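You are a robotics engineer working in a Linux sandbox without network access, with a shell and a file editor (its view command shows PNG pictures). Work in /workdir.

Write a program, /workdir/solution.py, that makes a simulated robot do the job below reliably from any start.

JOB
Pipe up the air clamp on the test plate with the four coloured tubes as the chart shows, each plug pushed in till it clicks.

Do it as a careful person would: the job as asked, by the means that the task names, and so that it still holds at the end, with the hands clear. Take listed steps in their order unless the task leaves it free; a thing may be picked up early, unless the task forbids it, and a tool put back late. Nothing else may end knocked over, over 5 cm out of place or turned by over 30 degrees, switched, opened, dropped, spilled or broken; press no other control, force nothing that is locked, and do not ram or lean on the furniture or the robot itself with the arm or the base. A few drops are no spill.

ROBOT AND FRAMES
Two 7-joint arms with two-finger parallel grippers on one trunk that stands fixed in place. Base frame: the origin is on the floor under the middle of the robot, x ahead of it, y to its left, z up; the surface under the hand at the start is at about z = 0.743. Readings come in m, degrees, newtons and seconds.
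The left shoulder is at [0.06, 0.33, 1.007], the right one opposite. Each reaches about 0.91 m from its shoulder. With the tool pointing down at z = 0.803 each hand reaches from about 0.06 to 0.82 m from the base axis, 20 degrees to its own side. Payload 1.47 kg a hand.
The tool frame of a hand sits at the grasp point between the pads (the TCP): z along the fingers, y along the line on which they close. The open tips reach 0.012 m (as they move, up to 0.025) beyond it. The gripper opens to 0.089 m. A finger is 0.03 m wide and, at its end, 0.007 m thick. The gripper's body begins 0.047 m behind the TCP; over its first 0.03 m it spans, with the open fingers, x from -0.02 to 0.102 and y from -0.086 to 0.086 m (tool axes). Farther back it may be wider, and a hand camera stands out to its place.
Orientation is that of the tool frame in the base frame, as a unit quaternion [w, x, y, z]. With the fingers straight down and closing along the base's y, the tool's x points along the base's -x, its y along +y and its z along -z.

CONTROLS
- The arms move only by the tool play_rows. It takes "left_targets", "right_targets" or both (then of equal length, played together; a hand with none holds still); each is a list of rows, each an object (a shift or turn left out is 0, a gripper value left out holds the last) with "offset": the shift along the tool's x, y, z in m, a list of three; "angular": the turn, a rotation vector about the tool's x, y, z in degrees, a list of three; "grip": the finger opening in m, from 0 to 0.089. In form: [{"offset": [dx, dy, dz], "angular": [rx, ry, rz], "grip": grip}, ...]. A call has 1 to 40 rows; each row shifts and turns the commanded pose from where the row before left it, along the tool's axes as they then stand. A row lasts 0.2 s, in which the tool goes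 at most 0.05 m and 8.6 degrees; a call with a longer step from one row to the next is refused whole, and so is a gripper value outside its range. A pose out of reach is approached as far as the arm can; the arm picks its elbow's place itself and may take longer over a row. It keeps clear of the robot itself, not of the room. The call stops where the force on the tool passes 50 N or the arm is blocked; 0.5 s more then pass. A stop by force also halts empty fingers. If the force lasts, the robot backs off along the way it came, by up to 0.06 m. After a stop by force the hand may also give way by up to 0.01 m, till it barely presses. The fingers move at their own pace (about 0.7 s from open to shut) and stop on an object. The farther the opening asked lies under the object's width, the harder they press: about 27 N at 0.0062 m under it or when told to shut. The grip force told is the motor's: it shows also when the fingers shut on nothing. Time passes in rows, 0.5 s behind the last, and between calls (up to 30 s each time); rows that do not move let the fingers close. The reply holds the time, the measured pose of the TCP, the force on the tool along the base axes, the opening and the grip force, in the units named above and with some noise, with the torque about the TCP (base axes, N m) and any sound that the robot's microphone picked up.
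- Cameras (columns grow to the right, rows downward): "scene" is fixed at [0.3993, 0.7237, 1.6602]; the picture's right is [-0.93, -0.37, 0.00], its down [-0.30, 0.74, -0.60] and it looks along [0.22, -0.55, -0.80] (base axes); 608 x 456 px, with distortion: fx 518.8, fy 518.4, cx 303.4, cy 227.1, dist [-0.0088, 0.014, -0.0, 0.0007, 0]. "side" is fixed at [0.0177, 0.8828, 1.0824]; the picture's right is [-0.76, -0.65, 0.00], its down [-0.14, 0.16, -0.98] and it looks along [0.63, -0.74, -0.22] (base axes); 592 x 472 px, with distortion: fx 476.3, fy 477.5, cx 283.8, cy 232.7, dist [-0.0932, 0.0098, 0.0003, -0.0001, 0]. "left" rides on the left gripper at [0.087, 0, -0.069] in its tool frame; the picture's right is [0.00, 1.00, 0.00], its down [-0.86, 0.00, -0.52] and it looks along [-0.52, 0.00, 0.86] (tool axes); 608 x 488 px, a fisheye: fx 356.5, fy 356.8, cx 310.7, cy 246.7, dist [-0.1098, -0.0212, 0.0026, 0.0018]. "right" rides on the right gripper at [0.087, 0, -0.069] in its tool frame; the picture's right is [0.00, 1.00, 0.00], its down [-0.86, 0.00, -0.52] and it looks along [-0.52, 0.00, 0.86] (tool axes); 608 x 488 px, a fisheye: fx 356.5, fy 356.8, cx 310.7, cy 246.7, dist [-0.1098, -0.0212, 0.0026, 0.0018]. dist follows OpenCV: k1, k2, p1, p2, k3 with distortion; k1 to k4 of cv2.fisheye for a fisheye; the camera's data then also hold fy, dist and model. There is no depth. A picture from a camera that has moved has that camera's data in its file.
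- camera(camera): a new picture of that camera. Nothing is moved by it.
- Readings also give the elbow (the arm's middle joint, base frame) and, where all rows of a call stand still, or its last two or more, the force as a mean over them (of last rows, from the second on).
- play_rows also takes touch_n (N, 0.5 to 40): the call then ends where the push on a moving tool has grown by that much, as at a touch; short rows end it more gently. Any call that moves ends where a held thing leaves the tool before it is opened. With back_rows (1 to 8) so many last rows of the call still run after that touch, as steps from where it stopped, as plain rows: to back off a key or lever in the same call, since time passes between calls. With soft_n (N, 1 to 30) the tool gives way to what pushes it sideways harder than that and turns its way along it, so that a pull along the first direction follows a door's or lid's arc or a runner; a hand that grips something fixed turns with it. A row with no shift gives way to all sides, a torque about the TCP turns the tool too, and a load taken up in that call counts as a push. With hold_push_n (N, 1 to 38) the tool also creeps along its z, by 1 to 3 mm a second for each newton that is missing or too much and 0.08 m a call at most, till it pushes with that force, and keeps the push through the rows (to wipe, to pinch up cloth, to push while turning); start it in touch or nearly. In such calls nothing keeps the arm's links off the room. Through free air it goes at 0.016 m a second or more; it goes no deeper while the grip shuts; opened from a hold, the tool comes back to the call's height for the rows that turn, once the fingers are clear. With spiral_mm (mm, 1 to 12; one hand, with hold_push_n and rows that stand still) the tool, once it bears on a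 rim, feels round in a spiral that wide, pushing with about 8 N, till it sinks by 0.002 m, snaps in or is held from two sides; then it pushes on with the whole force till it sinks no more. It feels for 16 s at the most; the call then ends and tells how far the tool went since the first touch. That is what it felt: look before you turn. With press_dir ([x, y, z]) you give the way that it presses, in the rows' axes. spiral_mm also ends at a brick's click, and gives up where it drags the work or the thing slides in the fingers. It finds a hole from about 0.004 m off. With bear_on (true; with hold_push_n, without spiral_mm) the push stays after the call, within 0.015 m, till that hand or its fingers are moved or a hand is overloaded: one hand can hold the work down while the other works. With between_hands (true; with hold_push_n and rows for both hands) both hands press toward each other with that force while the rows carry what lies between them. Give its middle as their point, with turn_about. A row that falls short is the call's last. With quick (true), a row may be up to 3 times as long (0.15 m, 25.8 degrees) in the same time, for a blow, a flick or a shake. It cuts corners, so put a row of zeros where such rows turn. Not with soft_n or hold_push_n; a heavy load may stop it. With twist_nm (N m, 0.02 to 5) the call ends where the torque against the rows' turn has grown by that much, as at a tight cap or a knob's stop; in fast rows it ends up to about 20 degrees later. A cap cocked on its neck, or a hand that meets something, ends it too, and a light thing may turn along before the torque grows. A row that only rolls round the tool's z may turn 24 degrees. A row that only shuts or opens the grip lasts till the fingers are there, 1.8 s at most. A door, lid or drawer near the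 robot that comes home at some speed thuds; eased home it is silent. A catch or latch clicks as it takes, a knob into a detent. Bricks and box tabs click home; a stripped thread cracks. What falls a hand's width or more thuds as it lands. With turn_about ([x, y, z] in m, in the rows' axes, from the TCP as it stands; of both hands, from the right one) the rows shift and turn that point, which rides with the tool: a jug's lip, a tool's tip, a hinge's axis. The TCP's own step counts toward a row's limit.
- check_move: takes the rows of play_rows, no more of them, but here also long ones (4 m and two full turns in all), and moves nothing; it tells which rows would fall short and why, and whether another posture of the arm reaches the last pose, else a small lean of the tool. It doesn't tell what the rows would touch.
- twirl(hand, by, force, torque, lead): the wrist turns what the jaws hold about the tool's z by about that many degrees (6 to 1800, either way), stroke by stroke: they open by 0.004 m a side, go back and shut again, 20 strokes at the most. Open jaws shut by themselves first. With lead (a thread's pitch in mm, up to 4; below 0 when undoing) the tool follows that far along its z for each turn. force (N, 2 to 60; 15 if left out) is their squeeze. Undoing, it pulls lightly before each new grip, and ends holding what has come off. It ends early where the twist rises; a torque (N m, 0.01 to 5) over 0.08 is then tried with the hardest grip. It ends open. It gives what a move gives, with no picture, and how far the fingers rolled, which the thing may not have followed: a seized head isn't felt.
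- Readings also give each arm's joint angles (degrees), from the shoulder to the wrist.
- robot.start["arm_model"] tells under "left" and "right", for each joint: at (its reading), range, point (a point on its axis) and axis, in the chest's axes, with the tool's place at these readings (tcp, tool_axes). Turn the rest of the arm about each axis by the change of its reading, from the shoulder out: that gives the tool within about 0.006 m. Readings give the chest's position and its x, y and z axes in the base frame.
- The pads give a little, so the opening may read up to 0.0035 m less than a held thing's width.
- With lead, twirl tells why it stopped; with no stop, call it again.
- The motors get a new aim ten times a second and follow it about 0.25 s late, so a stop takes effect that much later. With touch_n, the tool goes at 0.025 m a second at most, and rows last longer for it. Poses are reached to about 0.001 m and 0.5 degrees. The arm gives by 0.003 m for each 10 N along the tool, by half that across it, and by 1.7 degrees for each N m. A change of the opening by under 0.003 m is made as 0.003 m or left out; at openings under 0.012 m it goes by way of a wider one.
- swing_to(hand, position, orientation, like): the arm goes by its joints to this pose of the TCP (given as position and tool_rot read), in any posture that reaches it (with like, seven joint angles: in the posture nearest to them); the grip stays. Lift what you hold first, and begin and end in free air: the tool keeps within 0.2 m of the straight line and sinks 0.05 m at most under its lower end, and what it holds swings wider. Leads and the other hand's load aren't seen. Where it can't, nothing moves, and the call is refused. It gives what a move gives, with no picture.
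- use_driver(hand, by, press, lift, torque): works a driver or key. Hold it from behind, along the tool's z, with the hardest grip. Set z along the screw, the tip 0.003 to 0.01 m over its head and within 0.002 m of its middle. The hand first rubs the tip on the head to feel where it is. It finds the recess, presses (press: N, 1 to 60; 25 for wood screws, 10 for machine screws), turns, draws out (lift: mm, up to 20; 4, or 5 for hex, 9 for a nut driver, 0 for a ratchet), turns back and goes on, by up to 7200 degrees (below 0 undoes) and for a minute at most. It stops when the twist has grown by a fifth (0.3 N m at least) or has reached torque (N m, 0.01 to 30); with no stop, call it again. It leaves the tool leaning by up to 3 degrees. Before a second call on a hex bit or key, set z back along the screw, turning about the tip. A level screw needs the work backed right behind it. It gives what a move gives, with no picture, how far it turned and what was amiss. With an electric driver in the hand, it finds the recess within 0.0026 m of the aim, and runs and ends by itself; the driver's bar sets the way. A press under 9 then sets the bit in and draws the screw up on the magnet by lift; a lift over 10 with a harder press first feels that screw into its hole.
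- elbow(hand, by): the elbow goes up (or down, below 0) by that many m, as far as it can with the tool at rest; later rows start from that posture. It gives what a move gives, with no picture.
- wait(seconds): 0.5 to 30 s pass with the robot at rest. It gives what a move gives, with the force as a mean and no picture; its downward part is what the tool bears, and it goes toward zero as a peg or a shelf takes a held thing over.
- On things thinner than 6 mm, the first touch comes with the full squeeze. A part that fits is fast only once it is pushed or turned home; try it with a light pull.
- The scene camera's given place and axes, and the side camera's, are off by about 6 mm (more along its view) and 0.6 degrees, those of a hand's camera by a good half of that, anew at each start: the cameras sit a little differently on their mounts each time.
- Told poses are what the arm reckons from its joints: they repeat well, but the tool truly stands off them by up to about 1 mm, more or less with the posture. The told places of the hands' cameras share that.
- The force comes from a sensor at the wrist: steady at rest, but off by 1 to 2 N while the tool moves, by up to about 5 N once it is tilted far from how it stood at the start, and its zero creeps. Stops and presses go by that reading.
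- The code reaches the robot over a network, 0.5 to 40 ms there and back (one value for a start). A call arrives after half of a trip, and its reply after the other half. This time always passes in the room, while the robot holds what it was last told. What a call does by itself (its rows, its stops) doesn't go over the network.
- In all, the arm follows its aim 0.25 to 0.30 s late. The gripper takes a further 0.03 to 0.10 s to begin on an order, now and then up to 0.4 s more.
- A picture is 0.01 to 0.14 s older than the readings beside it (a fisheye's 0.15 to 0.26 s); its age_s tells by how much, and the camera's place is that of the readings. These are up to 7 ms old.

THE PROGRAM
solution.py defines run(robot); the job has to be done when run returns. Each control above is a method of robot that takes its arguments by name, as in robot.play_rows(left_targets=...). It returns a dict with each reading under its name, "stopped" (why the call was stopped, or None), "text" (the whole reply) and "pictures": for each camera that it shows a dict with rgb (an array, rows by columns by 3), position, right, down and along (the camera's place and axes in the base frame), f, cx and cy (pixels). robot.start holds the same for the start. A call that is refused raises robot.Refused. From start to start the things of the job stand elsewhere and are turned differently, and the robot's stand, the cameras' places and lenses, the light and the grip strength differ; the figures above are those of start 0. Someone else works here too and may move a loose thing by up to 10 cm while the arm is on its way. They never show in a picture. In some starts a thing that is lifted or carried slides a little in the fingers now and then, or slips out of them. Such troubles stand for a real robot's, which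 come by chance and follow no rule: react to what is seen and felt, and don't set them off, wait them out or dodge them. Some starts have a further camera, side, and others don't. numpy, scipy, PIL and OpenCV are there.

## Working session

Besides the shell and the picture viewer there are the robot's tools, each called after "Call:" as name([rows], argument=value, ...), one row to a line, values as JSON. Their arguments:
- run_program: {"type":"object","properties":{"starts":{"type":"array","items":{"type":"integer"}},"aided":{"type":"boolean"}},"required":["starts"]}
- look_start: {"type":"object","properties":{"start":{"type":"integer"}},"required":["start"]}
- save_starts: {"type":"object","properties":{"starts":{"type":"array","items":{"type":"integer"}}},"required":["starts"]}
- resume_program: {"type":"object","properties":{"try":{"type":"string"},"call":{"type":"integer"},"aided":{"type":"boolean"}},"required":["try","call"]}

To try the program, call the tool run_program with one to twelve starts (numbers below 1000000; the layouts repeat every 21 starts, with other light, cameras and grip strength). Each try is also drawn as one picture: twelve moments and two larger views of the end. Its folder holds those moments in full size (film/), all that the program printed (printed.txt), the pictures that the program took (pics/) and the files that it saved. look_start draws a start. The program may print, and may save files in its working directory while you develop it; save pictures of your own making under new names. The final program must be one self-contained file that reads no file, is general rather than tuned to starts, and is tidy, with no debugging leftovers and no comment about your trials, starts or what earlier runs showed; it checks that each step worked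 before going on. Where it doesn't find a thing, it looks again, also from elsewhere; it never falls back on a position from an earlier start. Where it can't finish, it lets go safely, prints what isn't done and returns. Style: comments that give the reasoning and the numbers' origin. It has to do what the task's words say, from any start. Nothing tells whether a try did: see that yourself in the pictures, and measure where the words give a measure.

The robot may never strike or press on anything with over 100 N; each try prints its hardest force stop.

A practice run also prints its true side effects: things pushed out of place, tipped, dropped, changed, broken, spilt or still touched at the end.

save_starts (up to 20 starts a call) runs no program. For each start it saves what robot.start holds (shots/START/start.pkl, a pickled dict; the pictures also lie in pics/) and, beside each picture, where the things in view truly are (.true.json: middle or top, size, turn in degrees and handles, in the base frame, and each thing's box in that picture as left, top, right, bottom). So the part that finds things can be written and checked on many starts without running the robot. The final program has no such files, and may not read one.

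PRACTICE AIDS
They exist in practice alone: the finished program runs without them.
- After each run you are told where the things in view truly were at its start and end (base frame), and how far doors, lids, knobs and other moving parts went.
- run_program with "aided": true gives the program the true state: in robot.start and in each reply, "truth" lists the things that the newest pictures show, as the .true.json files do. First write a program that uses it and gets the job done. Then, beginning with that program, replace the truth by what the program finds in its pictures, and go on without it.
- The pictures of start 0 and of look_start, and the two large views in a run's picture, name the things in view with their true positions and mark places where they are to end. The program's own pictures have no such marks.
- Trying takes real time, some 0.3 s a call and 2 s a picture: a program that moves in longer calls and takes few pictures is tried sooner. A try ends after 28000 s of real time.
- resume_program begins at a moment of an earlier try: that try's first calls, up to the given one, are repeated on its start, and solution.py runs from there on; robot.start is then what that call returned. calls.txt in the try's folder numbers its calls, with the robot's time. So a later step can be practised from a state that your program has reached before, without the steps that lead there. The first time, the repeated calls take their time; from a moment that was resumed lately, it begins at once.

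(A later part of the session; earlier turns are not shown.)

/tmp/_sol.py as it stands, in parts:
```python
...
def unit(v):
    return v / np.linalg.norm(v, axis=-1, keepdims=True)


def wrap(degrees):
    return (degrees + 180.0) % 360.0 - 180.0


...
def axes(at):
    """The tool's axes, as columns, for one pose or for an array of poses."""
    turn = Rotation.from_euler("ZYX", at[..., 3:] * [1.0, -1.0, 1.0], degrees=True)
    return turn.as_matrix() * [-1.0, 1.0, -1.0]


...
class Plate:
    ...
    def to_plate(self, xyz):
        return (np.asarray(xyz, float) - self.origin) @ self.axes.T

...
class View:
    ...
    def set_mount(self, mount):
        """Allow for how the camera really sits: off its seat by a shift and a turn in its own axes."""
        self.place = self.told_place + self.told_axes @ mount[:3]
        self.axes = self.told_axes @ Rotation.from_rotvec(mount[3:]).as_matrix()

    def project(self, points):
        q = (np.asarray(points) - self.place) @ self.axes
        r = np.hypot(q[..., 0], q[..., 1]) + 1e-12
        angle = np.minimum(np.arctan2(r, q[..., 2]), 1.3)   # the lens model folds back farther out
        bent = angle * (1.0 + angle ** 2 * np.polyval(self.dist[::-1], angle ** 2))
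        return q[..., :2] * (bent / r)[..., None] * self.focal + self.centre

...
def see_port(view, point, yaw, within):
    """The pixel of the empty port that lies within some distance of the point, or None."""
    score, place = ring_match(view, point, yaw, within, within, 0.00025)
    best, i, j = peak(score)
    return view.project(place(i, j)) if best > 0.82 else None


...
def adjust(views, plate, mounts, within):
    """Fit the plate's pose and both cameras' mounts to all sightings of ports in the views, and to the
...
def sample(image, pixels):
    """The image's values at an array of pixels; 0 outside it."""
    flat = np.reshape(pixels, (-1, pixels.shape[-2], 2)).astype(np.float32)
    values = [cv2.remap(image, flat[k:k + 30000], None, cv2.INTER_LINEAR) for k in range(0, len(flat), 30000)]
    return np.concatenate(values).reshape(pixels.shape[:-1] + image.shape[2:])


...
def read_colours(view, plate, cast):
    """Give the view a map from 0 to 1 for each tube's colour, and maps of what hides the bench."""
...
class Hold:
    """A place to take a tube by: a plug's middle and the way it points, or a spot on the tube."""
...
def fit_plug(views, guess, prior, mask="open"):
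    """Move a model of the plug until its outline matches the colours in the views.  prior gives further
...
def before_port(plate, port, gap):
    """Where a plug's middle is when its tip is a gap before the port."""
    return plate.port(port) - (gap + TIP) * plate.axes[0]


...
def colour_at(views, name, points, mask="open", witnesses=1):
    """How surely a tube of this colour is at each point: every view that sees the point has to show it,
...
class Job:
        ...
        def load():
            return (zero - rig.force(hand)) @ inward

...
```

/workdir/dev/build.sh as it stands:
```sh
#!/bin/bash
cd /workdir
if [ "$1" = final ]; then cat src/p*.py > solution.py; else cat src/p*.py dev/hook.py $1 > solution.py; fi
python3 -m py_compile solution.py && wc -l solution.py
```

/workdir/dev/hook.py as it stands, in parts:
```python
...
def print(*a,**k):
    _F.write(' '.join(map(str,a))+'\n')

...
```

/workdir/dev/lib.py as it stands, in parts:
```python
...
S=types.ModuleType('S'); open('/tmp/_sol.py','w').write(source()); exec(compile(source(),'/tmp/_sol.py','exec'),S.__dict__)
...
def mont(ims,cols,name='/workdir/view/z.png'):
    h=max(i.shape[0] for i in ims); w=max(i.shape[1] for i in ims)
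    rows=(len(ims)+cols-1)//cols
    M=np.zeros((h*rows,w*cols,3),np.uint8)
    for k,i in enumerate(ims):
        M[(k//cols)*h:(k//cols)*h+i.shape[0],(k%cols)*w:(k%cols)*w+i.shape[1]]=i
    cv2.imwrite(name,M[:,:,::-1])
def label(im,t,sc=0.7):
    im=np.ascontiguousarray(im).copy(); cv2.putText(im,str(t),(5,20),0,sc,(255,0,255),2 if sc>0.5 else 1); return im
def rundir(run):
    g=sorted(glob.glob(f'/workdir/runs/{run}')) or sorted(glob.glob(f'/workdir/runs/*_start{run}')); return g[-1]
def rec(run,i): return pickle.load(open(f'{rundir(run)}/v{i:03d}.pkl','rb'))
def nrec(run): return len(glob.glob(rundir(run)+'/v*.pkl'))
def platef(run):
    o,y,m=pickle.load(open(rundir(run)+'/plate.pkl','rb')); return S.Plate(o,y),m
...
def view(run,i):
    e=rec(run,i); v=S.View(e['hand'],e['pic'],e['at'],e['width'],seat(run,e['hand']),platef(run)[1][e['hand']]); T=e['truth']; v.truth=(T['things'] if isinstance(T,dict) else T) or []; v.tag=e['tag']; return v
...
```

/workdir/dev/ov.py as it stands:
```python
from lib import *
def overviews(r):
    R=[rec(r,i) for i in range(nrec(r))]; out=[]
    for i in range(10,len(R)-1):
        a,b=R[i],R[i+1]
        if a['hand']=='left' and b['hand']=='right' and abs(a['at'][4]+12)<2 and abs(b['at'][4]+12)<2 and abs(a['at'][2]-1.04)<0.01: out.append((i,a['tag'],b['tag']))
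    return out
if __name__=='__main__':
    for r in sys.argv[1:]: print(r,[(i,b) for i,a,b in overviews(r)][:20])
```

View /workdir/view/z.png

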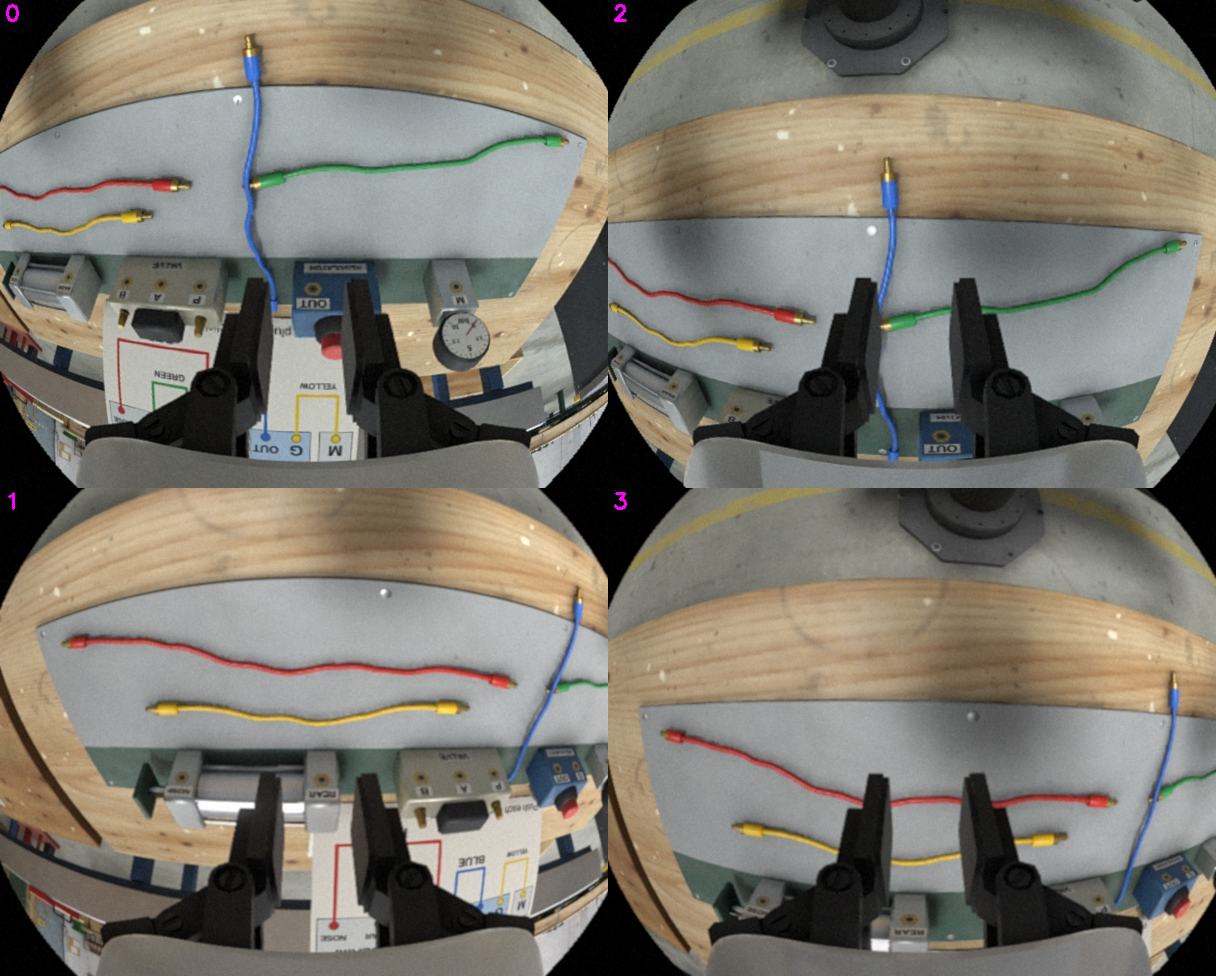

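```bash
cd /workdir/dev; cat > q6.py <<'E'
from ov import *
CH={'yellow':('M','G'),'blue':('OUT','P'),'red':('A','NOSE'),'green':('B','REAR')}
def gaps(r,pl,m,casts):
    res={'left':[],'right':[]}
    for i,_,_ in overviews(r)[-2:]:
        V=[view(r,i),view(r,i+1)]
        for v in V: v.set_mount(m[v.hand]); S.read_colours(v,pl,casts[v.hand])
        for name,ports in CH.items():
            for port in ports:
                seat=S.before_port(pl,port,-0.012); line = pl.port(port) - np.outer(np.arange(0.018, 0.038, 0.002), pl.axes[0])
                v=max(V,key=lambda view: S.sample(view.open, view.project(line[-1][None]))[0]-S.unit(line[-1]-view.place)[2])
                if S.colour_at([v],name,line,'past_hand',witnesses=0).mean()<0.6: continue
                p=S.fit_plug([v],S.Hold(name,seat,pl.yaw),lambda point,yaw,pitch:[(point[2]-seat[2])/0.00003,S.wrap(yaw-pl.yaw)/0.1,pitch/0.1],'past_hand')
                if p.quality>0.6: res[v.hand].append(-(pl.to_plate(p.point)[0]+0.009)*1000)
    return [round(float(np.median(res[h])),1) for h in S.HANDS]
for d in sorted(glob.glob('/workdir/runs/03[456]_start*'))[int(sys.argv[1])::2]:
    r=os.path.basename(d); pl,m=platef(r); casts=pickle.load(open(d+'/casts.pkl','rb')); V=[view(r,i) for i in range(10)]
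    p2,m2=pl,m
    for w in (0.016,0.005): p2,m2,n=S.adjust(V[2:],p2,m2,w)
    e=[]
    for v in V[:2]:
        v.set_mount(m2[v.hand]); q=[p-v.project(p2.port(n)) for n in S.PORT_V for p in [S.see_port(v,p2.port(n),p2.yaw,0.008)] if p is not None]
        e.append(np.mean(q,0).round(1).tolist() if q else None)
    print(r,'res',e,'z',round(pl.origin[2]*1000-790,1),round(p2.origin[2]*1000-790,1),'gap',gaps(r,pl,m,casts),gaps(r,p2,m2,casts),n,open(d+'/calls.txt').readline().split()[1],flush=True)
E
(python3 q6.py 0 & python3 q6.py 1; wait) | sort
```

```text
034_start312 res [[0.5, -0.4], [-0.9, -1.3]] z 0.7 0.4 gap [-0.4, 0.9] [-0.0, 1.6] {'left': 18, 'right': 13} 1.6
034_start313 res [[-0.1, 0.1], [-0.9, 0.2]] z 0.5 0.5 gap [-0.6, -0.0] [-0.6, -0.0] {'left': 16, 'right': 13} 1.8
034_start314 res [[-0.3, -0.7], [-0.7, -0.5]] z 0.6 0.5 gap [-0.5, -0.3] [-0.0, 0.0] {'left': 18, 'right': 15} 2.0
034_start315 res [[0.5, 0.0], [-0.5, -0.1]] z 0.3 0.3 gap [-0.7, 0.3] [-0.8, 0.3] {'left': 16, 'right': 14} 1.6
034_start316 res [[0.2, -0.0], [0.2, -0.4]] z 0.5 0.4 gap [-0.6, 0.0] [-0.5, 0.3] {'left': 20, 'right': 15} 1.8
034_start317 res [[0.4, 0.1], [-0.4, -0.4]] z 0.9 0.9 gap [-0.6, 0.1] [-0.7, 0.2] {'left': 14, 'right': 16} 1.6
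034_start318 res [[0.4, 0.0], [-0.2, 0.6]] z 0.5 0.6 gap [-0.6, 0.4] [-0.7, 0.1] {'left': 15, 'right': 15} 1.6
034_start319 res [[-0.7, 0.3], [-0.1, -0.4]] z 1.2 1.1 gap [-0.5, -0.3] [-0.6, 0.0] {'left': 16, 'right': 12} 1.6
034_start320 res [[0.4, -0.7], [0.3, -0.5]] z 0.7 0.5 gap [0.2, 0.2] [0.8, 0.5] {'left': 19, 'right': 15} 1.6
034_start326 res [[-0.3, -0.1], [0.5, -0.4]] z 1.0 0.9 gap [1.3, -1.3] [1.4, -0.9] {'left': 17, 'right': 14} 1.6
034_start329 res [[-0.2, -0.4], [0.3, 0.1]] z 0.8 0.8 gap [-0.3, -0.1] [-0.0, -0.1] {'left': 16, 'right': 13} 1.8
034_start332 res [[-0.4, 0.0], [-0.1, -0.3]] z 0.3 0.2 gap [-0.2, -0.6] [-0.1, -0.4] {'left': 17, 'right': 13} 1.8
035_start342 res [[0.2, 0.3], [-0.2, -0.1]] z 0.7 0.7 gap [-0.3, -0.2] [-0.5, -0.1] {'left': 19, 'right': 15} 2.0
035_start343 res [[-0.7, -0.4], [0.0, -0.8]] z 0.6 0.5 gap [0.0, 0.2] [0.2, 0.7] {'left': 13, 'right': 17} 1.8
035_start344 res [[0.6, -0.0], [1.1, -0.8]] z 0.6 0.5 gap [-0.4, -0.3] [-0.2, 0.2] {'left': 17, 'right': 14} 1.8
035_start345 res [[0.2, -0.0], [-0.9, -0.2]] z 0.9 0.8 gap [-1.0, 0.4] [-0.9, 0.6] {'left': 18, 'right': 14} 2.0
035_start346 res [[0.1, -0.3], [0.2, -0.1]] z 0.3 0.3 gap [-0.3, 0.2] [-0.2, 0.2] {'left': 18, 'right': 14} 1.8
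035_start348 res [[-0.7, -0.4], [0.1, -0.8]] z 0.9 0.8 gap [0.6, 0.0] [0.8, 0.4] {'left': 19, 'right': 15} 1.4
035_start349 res [[-0.6, -0.1], [-0.5, -0.2]] z 0.8 0.7 gap [-0.5, 0.1] [-0.4, 0.1] {'left': 16, 'right': 15} 1.6
035_start350 res [[0.2, 0.3], [-0.2, -0.6]] z 0.7 0.6 gap [-0.5, 0.1] [-0.6, 0.4] {'left': 18, 'right': 14} 1.6
035_start351 res [[-0.6, 0.2], [-0.7, -0.1]] z 1.0 0.9 gap [-0.3, -0.1] [-0.3, 0.1] {'left': 16, 'right': 10} 2.0
035_start352 res [[-0.3, -0.4], [-0.2, 0.1]] z 0.8 0.8 gap [-0.2, 0.3] [-0.0, 0.1] {'left': 19, 'right': 14} 1.6
035_start353 res [[-0.0, 0.4], [-1.5, 0.6]] z 0.4 0.5 gap [-0.9, -0.4] [-1.1, -0.6] {'left': 18, 'right': 14} 1.8
035_start356 res [[-0.1, 0.1], [-0.5, -0.4]] z 0.6 0.6 gap [-1.2, -0.1] [-1.2, 0.1] {'left': 18, 'right': 13} 2.0
036_start123456 res [[-0.3, -0.1], [-0.7, -0.3]] z 1.2 1.1 gap [-0.1, -0.4] [-0.0, -0.4] {'left': 17, 'right': 12} 1.8
036_start17011 res [[0.4, -0.3], [0.0, -0.1]] z 1.0 0.9 gap [-0.3, 0.4] [-0.1, 0.6] {'left': 17, 'right': 12} 1.8
036_start250001 res [[0.0, -0.6], [-0.4, 0.1]] z 1.0 0.9 gap [-1.0, 0.1] [-0.7, 0.2] {'left': 14, 'right': 14} 1.8
036_start333334 res [[-0.0, -0.3], [-0.0, -0.1]] z 0.6 0.6 gap [-0.9, -0.0] [-0.7, -0.1] {'left': 19, 'right': 15} 1.6
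036_start40208 res [[0.2, -0.6], [-0.1, 0.5]] z 1.7 1.6 gap [-0.6, -1.0] [-0.1, -1.2] {'left': 18, 'right': 13} 1.8
036_start480019 res [[0.2, 0.0], [0.2, 0.1]] z 1.1 1.0 gap [-0.2, -0.5] [-0.2, -0.5] {'left': 19, 'right': 15} 2.0
036_start5003 res [[0.6, 0.5], [-0.3, 0.0]] z 1.0 1.1 gap [-0.8, -0.4] [-1.0, -0.5] {'left': 15, 'right': 15} 1.6
036_start600613 res [[-0.5, -0.3], [-0.9, 0.2]] z 0.8 0.6 gap [-0.1, 0.7] [0.1, 0.8] {'left': 16, 'right': 13} 1.8
036_start712345 res [[0.2, -2.5], [-0.3, 0.4]] z 2.1 2.0 gap [3.5, -1.2] [4.3, -1.3] {'left': 17, 'right': 14} 1.6
036_start77777 res [[-0.2, -0.3], [-0.4, -0.3]] z 1.0 0.9 gap [-0.7, 0.2] [-0.5, 0.4] {'left': 15, 'right': 14} 1.6
036_start888887 res [[-0.5, -0.7], [0.3, 0.3]] z 0.7 0.6 gap [-0.5, 0.2] [-0.3, 0.1] {'left': 14, 'right': 14} 2.0
036_start999998 res [[-0.3, 0.1], [-0.8, -0.1]] z 0.4 0.3 gap [-0.3, -0.2] [-0.3, -0.1] {'left': 18, 'right': 14} 1.6
```

```bash
cd /workdir/dev; cat > q7.py <<'E'
from lib import *
r='036_start712345'
ims=[label(view(r,i).rgb,f'{i} c{rec(r,i)["tag"]}') for i in (91,92,93,95,96,97)]
mont(ims,3); c=int(rec(r,92)['tag']); print(open(rundir(r)+'/calls.txt').read().split('\n')[c-1:c+22])
E
python3 q7.py
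```

```text
['395 786.3 s camera', '396 787.7 s play_rows', '397 788.5 s play_rows', '398 789.2 s play_rows', '399 790.0 s play_rows', '400 792.1 s play_rows', '401 793.5 s play_rows', '402 795.4 s play_rows', '403 809.9 s play_rows', '404 811.4 s play_rows', '405 812.6 s play_rows', '406 814.7 s play_rows', '407 818.0 s play_rows', '408 818.0 s camera', '409 818.1 s camera', '410 824.8 s play_rows', '411 824.8 s camera', '412 826.3 s play_rows', '413 828.0 s play_rows', '414 828.0 s camera', '415 829.3 s play_rows', '416 830.0 s play_rows', '417 830.8 s play_rows']
```

View /workdir/view/z.png

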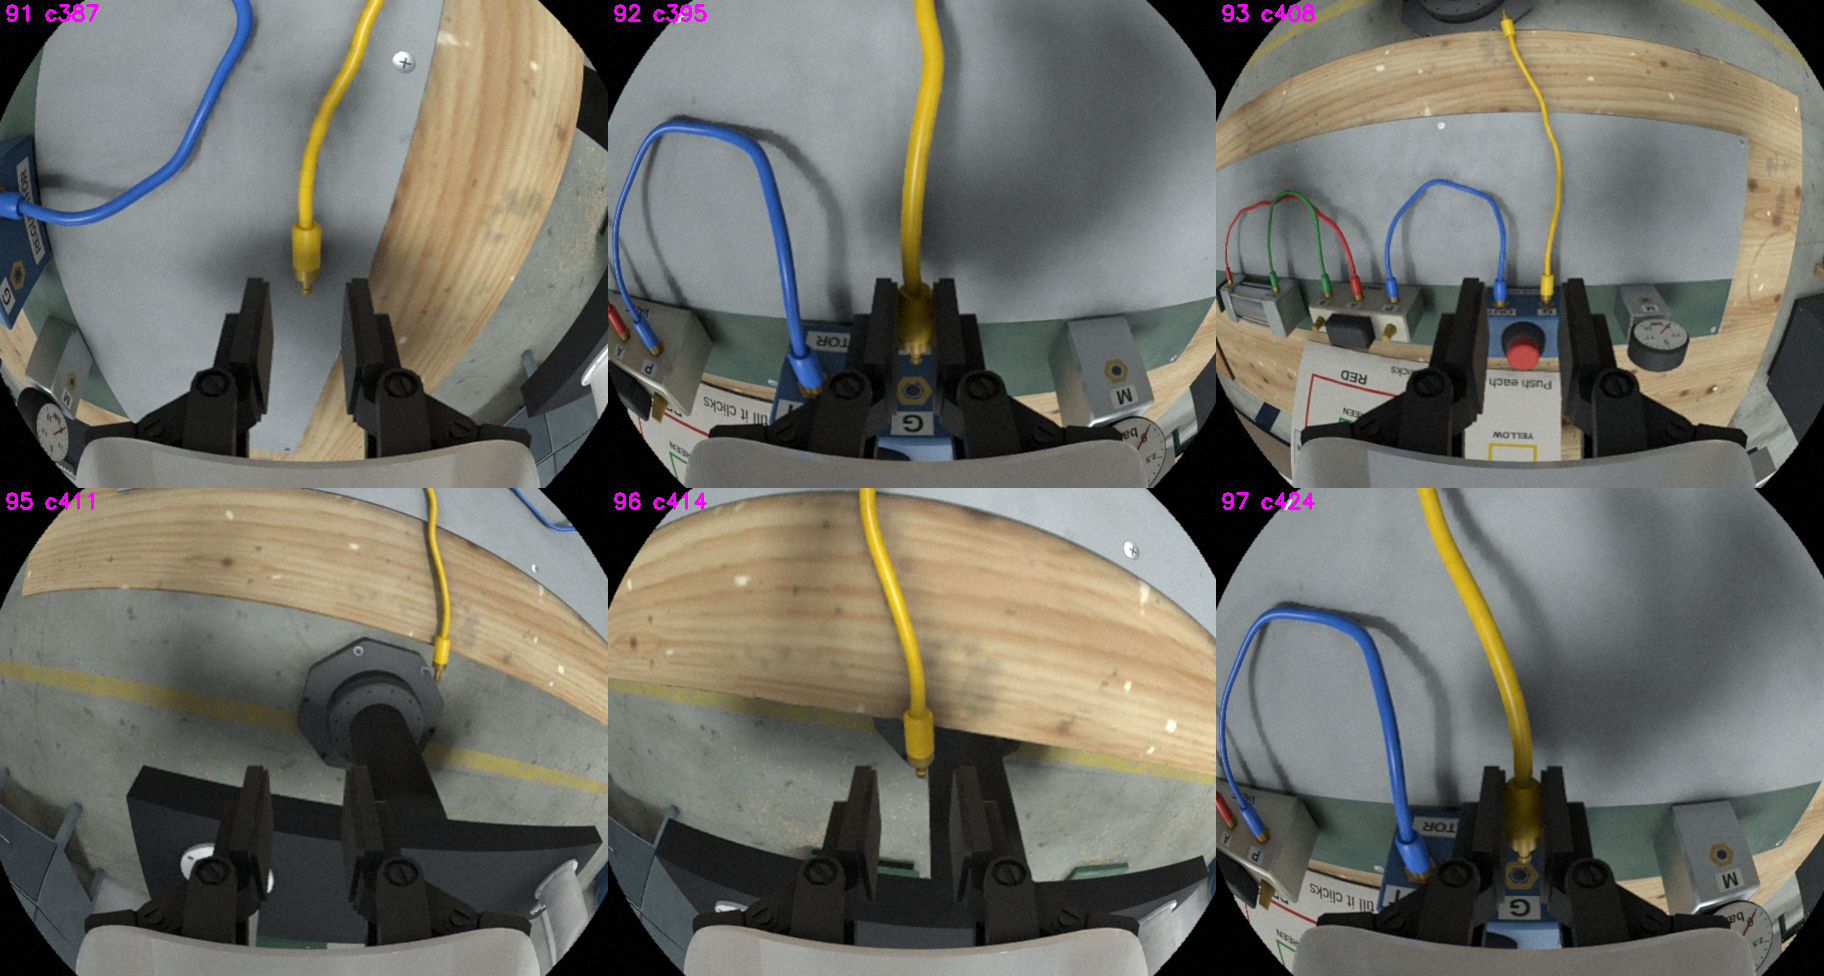

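```bash
cd /workdir; cat > dev/e20.py <<'E'

def run(robot):
    import builtins
    builtins.print(robot.start.get('stopped'))
    builtins.print('\n'.join(l for l in robot.start['text'].split('\n') if not l.startswith(('right','chest')))[:1200])
    robot.camera(camera='left')
E
dev/build.sh dev/e20.py
```

```text
1652 solution.py
```

Call:
resume_program(try="036_start712345", call=402)

```text
start 712345: the program ran to its end; ended at 795 s after 1 calls; force stops 0; side effects: cp yellow tube a is still touched; picture: runs/038_start712345/film.png
truly, at the start (base frame, m): yellow air tube middle [0.65, -0.177, 0.75]; yellow plug middle [0.638, -0.02, 0.752], turned 1.0 degrees; yellow plug middle [0.638, -0.334, 0.752], turned 179.0 degrees; blue air tube middle [0.639, 0.119, 0.755]; blue plug middle [0.802, 0.123, 0.753], turned -95.0 degrees; blue plug middle [0.476, 0.123, 0.747], turned 104.0 degrees; red air tube middle [0.58, -0.197, 0.75]; red plug middle [0.599, 0.035, 0.752], turned -6.0 degrees; red plug middle [0.538, -0.425, 0.752], turned 168.0 degrees; green air tube middle [0.566, 0.282, 0.75]; green plug middle [0.519, 0.432, 0.752], turned 12.0 degrees; green plug middle [0.598, 0.127, 0.752], turned -163.0 degrees
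truly, at the end (base frame, m): yellow air tube middle [0.547, 0.203, 0.77]; yellow plug middle [0.695, 0.225, 0.791], turned 72.0 degrees; yellow plug middle [0.417, 0.124, 0.747], turned -53.0 degrees; blue air tube middle [0.623, 0.116, 0.772]; blue plug middle [0.702, 0.175, 0.79], turned -60.0 degrees; blue plug middle [0.702, 0.05, 0.79], turned 178.0 degrees; red air tube middle [0.613, -0.16, 0.775]; red plug middle [0.702, 0.0, 0.79], turned -91.0 degrees; red plug middle [0.702, -0.319, 0.79], turned -114.0 degrees; green air tube middle [0.619, -0.105, 0.782]; green plug middle [0.702, -0.161, 0.79], turned 89.0 degrees; green plug middle [0.702, -0.05, 0.79], turned 108.0 degrees; piping chart middle [0.932, 0.036, 0.873], turned -93.0 degrees
None
t: 795.4
left_position: [0.6816, 0.2259, 0.8145]
left_tool_rot: [0.056, 0.005, 0.998, -0.004]
left_wrist_force: [6.1, -0.7, -4.2]
left_mean force: [5.82, -0.63, -4.01]
left_ft_torque: [-0.13, -0.05, -0.04]
left_width: 0.0129
left_grasp_force: 24.4
left_joint angles: [-0.1, 36.8, 11.8, 93.8, -10.9, 44.1, -164.0]
left_elbow: [0.2769, 0.32, 1.211]
left joints allow a turn about the tool's z of: [30.0, -360.0]
```

Call:
resume_program(try="036_start712345", call=403)

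```text
start 712345: the program ran to its end; ended at 810 s after 1 calls; force stops 0; side effects: none; picture: runs/039_start712345/film.png
truly, at the start (base frame, m): yellow air tube middle [0.65, -0.177, 0.75]; yellow plug middle [0.638, -0.02, 0.752], turned 1.0 degrees; yellow plug middle [0.638, -0.334, 0.752], turned 179.0 degrees; blue air tube middle [0.639, 0.119, 0.755]; blue plug middle [0.802, 0.123, 0.753], turned -95.0 degrees; blue plug middle [0.476, 0.123, 0.747], turned 104.0 degrees; red air tube middle [0.58, -0.197, 0.75]; red plug middle [0.599, 0.035, 0.752], turned -6.0 degrees; red plug middle [0.538, -0.425, 0.752], turned 168.0 degrees; green air tube middle [0.566, 0.282, 0.75]; green plug middle [0.519, 0.432, 0.752], turned 12.0 degrees; green plug middle [0.598, 0.127, 0.752], turned -163.0 degrees
truly, at the end (base frame, m): yellow air tube middle [0.543, 0.221, 0.761]; yellow plug middle [0.696, 0.225, 0.789], turned 92.0 degrees; yellow plug middle [0.393, 0.181, 0.746], turned -71.0 degrees; blue air tube middle [0.623, 0.116, 0.772]; blue plug middle [0.702, 0.175, 0.79], turned -60.0 degrees; blue plug middle [0.702, 0.05, 0.79], turned 178.0 degrees; red air tube middle [0.613, -0.16, 0.775]; red plug middle [0.702, 0.0, 0.79], turned -91.0 degrees; red plug middle [0.702, -0.319, 0.79], turned -114.0 degrees; green air tube middle [0.619, -0.105, 0.782]; green plug middle [0.702, -0.161, 0.79], turned 89.0 degrees; green plug middle [0.702, -0.05, 0.79], turned 108.0 degrees; piping chart middle [0.932, 0.036, 0.873], turned -93.0 degrees
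stopped in row 3 (left hand): the held thing left the tool; the commanded pose is now the measured one
t: 809.9
left_position: [0.6902, 0.2357, 0.8194]
left_tool_rot: [0.053, 0.003, 0.998, 0.028]
left_wrist_force: [1.0, 0.7, -0.8]
left_mean force: [-7.42, -0.81, -0.8]
left_ft_torque: [-0.09, 0.12, -0.01]
left_width: 0.0
left_grasp_force: 20.0
left_joint angles: [1.1, 38.1, 10.7, 90.1, -14.5, 47.6, -161.7]
left_elbow: [0.2809, 0.316, 1.206]
left joints allow a turn about the tool's z of: [30.0, -360.0]
the left tool went since the first touch: [0.0079, 0.0099, 0.0051]
stopped in row 3 (left hand): the held thing left the tool; the commanded pose is now the measured one
```

Call:
resume_program(try="036_start712345", call=404)

```text
start 712345: the program ran to its end; ended at 811 s after 1 calls; force stops 0; side effects: none; picture: runs/040_start712345/film.png
truly, at the start (base frame, m): yellow air tube middle [0.65, -0.177, 0.75]; yellow plug middle [0.638, -0.02, 0.752], turned 1.0 degrees; yellow plug middle [0.638, -0.334, 0.752], turned 179.0 degrees; blue air tube middle [0.639, 0.119, 0.755]; blue plug middle [0.802, 0.123, 0.753], turned -95.0 degrees; blue plug middle [0.476, 0.123, 0.747], turned 104.0 degrees; red air tube middle [0.58, -0.197, 0.75]; red plug middle [0.599, 0.035, 0.752], turned -6.0 degrees; red plug middle [0.538, -0.425, 0.752], turned 168.0 degrees; green air tube middle [0.566, 0.282, 0.75]; green plug middle [0.519, 0.432, 0.752], turned 12.0 degrees; green plug middle [0.598, 0.127, 0.752], turned -163.0 degrees
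truly, at the end (base frame, m): yellow air tube middle [0.543, 0.221, 0.761]; yellow plug middle [0.696, 0.225, 0.789], turned 92.0 degrees; yellow plug middle [0.393, 0.182, 0.746], turned -71.0 degrees; blue air tube middle [0.623, 0.116, 0.772]; blue plug middle [0.702, 0.175, 0.79], turned -60.0 degrees; blue plug middle [0.702, 0.05, 0.79], turned 178.0 degrees; red air tube middle [0.613, -0.16, 0.775]; red plug middle [0.702, 0.0, 0.79], turned -91.0 degrees; red plug middle [0.702, -0.319, 0.79], turned -114.0 degrees; green air tube middle [0.619, -0.105, 0.782]; green plug middle [0.702, -0.161, 0.79], turned 89.0 degrees; green plug middle [0.702, -0.05, 0.79], turned 108.0 degrees; piping chart middle [0.932, 0.036, 0.873], turned -93.0 degrees
None
t: 811.4
left_position: [0.6919, 0.2356, 0.8187]
left_tool_rot: [0.053, 0.004, 0.998, 0.027]
left_wrist_force: [-1.7, 0.4, -0.4]
left_mean force: [-1.03, 0.48, -0.37]
left_ft_torque: [-0.05, 0.12, -0.01]
left_width: 0.0
left_grasp_force: 20.0
left_joint angles: [1.1, 38.5, 10.7, 89.6, -14.5, 47.7, -161.9]
left_elbow: [0.2829, 0.316, 1.204]
left joints allow a turn about the tool's z of: [30.0, -360.0]
```

```bash
cd /workdir; dev/build.sh final; cd dev; cat > q8.py <<'E'
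from lib import *
n=0
for d in sorted(glob.glob('/workdir/runs/03[456]_start*')):
    r=os.path.basename(d); pl,m=platef(r); C=[l.split() for l in open(d+'/calls.txt')]
    for i in range(10,nrec(r)):
        e=rec(r,i); u,v,w=pl.to_plate(e['at'][:3])
        if abs(u+0.063)<0.008 and abs(w-0.022)<0.008 and abs(S.wrap(e['at'][3]))<3:
            n+=1; k=int(e['tag']); j=k
            while j<len(C) and C[j][-1]!='camera': j+=1
            dt=np.diff([float(c[1]) for c in C[k-1:j]])
            if len(dt)>26 or dt[:-1].max()>4.0: print(r,i,k,len(dt),dt.round(1).tolist())
print(n)
E
python3 q8.py; cat sub.py; grep -n "" ../src/p8_job.py | sed -n 1,12p; ls ../src
```

```text
1591 solution.py
034_start312 22 68 19 [1.3, 0.7, 2.2, 1.5, 1.6, 1.3, 1.4, 1.5, 1.6, 1.6, 1.3, 1.6, 1.5, 2.0, 1.5, 2.2, 2.0, 8.5, 2.6]
034_start312 27 103 18 [1.4, 0.8, 2.2, 1.5, 1.6, 1.5, 1.4, 1.3, 1.6, 1.5, 1.6, 1.3, 2.0, 1.5, 1.4, 2.0, 8.5, 2.6]
034_start312 38 169 19 [1.4, 0.7, 0.8, 0.8, 2.1, 1.6, 1.3, 2.0, 8.0, 1.5, 1.6, 1.5, 1.6, 1.3, 2.2, 1.5, 1.0, 1.9, 3.4]
035_start343 44 209 19 [1.5, 0.8, 0.8, 2.2, 1.6, 1.4, 1.4, 2.0, 11.9, 1.6, 1.6, 1.6, 1.6, 1.3, 2.0, 1.4, 1.0, 2.0, 3.4]
035_start344 60 309 20 [1.3, 0.8, 0.7, 0.8, 2.2, 1.5, 1.6, 1.3, 1.6, 1.4, 1.5, 1.6, 1.6, 1.5, 2.0, 1.5, 1.8, 2.0, 8.6, 2.5]
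035_start344 65 346 20 [1.5, 0.7, 0.8, 0.7, 2.2, 1.6, 1.5, 1.6, 1.4, 1.3, 1.6, 1.6, 1.5, 1.6, 2.1, 1.6, 1.5, 2.0, 8.6, 2.5]
035_start348 22 65 21 [1.5, 0.7, 0.8, 0.7, 2.1, 1.6, 1.3, 1.4, 1.9, 10.9, 1.6, 1.5, 1.6, 1.5, 1.5, 1.4, 1.9, 1.6, 2.2, 1.9, 3.0]
035_start350 68 294 6 [6.9, 1.0, 2.3, 1.0, 1.4, 6.4]
035_start351 29 100 21 [1.4, 0.7, 0.7, 0.7, 2.2, 1.5, 1.3, 1.4, 1.3, 1.9, 17.1, 1.8, 1.7, 3.1, 1.5, 1.3, 2.2, 1.3, 1.8, 1.9, 2.5]
036_start333334 51 282 18 [1.5, 0.9, 0.8, 2.2, 1.6, 2.0, 10.6, 1.6, 1.6, 1.6, 1.6, 3.2, 1.6, 2.0, 1.6, 1.8, 2.0, 3.2]
036_start712345 47 162 21 [1.5, 2.1, 1.6, 1.3, 1.4, 2.0, 9.2, 1.5, 1.6, 1.5, 1.4, 3.1, 3.2, 1.5, 3.2, 1.5, 2.0, 1.3, 1.0, 1.9, 3.2]
036_start712345 72 261 18 [1.3, 0.7, 0.8, 0.7, 2.2, 1.5, 1.4, 1.9, 17.2, 1.5, 1.6, 1.5, 1.6, 1.9, 1.6, 1.8, 1.9, 3.2]
036_start712345 87 362 16 [1.5, 2.1, 1.6, 1.5, 2.0, 17.2, 1.5, 1.6, 1.5, 3.1, 1.6, 2.2, 1.5, 1.0, 2.1, 3.1]
036_start712345 92 395 12 [1.4, 0.8, 0.7, 0.8, 2.1, 1.4, 1.9, 14.5, 1.5, 1.2, 2.1, 3.3]
036_start712345 97 424 18 [1.6, 0.8, 0.7, 0.9, 2.2, 2.1, 6.6, 1.5, 1.6, 1.6, 1.5, 1.6, 1.3, 2.2, 1.5, 2.2, 2.0, 3.1]
036_start712345 102 456 14 [1.4, 2.2, 2.3, 7.0, 1.5, 1.6, 1.5, 1.6, 1.3, 2.0, 1.3, 1.0, 1.9, 3.2]
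291
import glob
def F(k): return glob.glob(f'/workdir/src/p{k}_*.py')[0]
def sub(k,a,b):
    f=F(k); s=open(f).read(); assert s.count(a)==1,(f,a,s.count(a)); open(f,'w').write(s.replace(a,b))
def between(k,a,b,new):
    f=F(k); s=open(f).read(); i=s.index(a); j=s.index(b,i) if b else len(s); open(f,'w').write(s[:i]+new+s[j:])
1:
2:
3:# ---------------------------------------------------------------- the job
4:class Step:
5:    """One thing to do: take a hold with a hand, and carry it along the path that route(hold) gives."""
6:
7:    def __init__(self, hand, hold, route=None, port=None, raking=None):
8:        self.hand, self.hold, self.route, self.port, self.raking = hand, hold, route, port, raking
9:
10:
11:class Job:
12:    def __init__(self, robot):
p1_head.py
p2_geom.py
p3_ports.py
p4_plugs.py
p5_paths.py
p6_rig.py
p7_survey.py
p8_job.py
```

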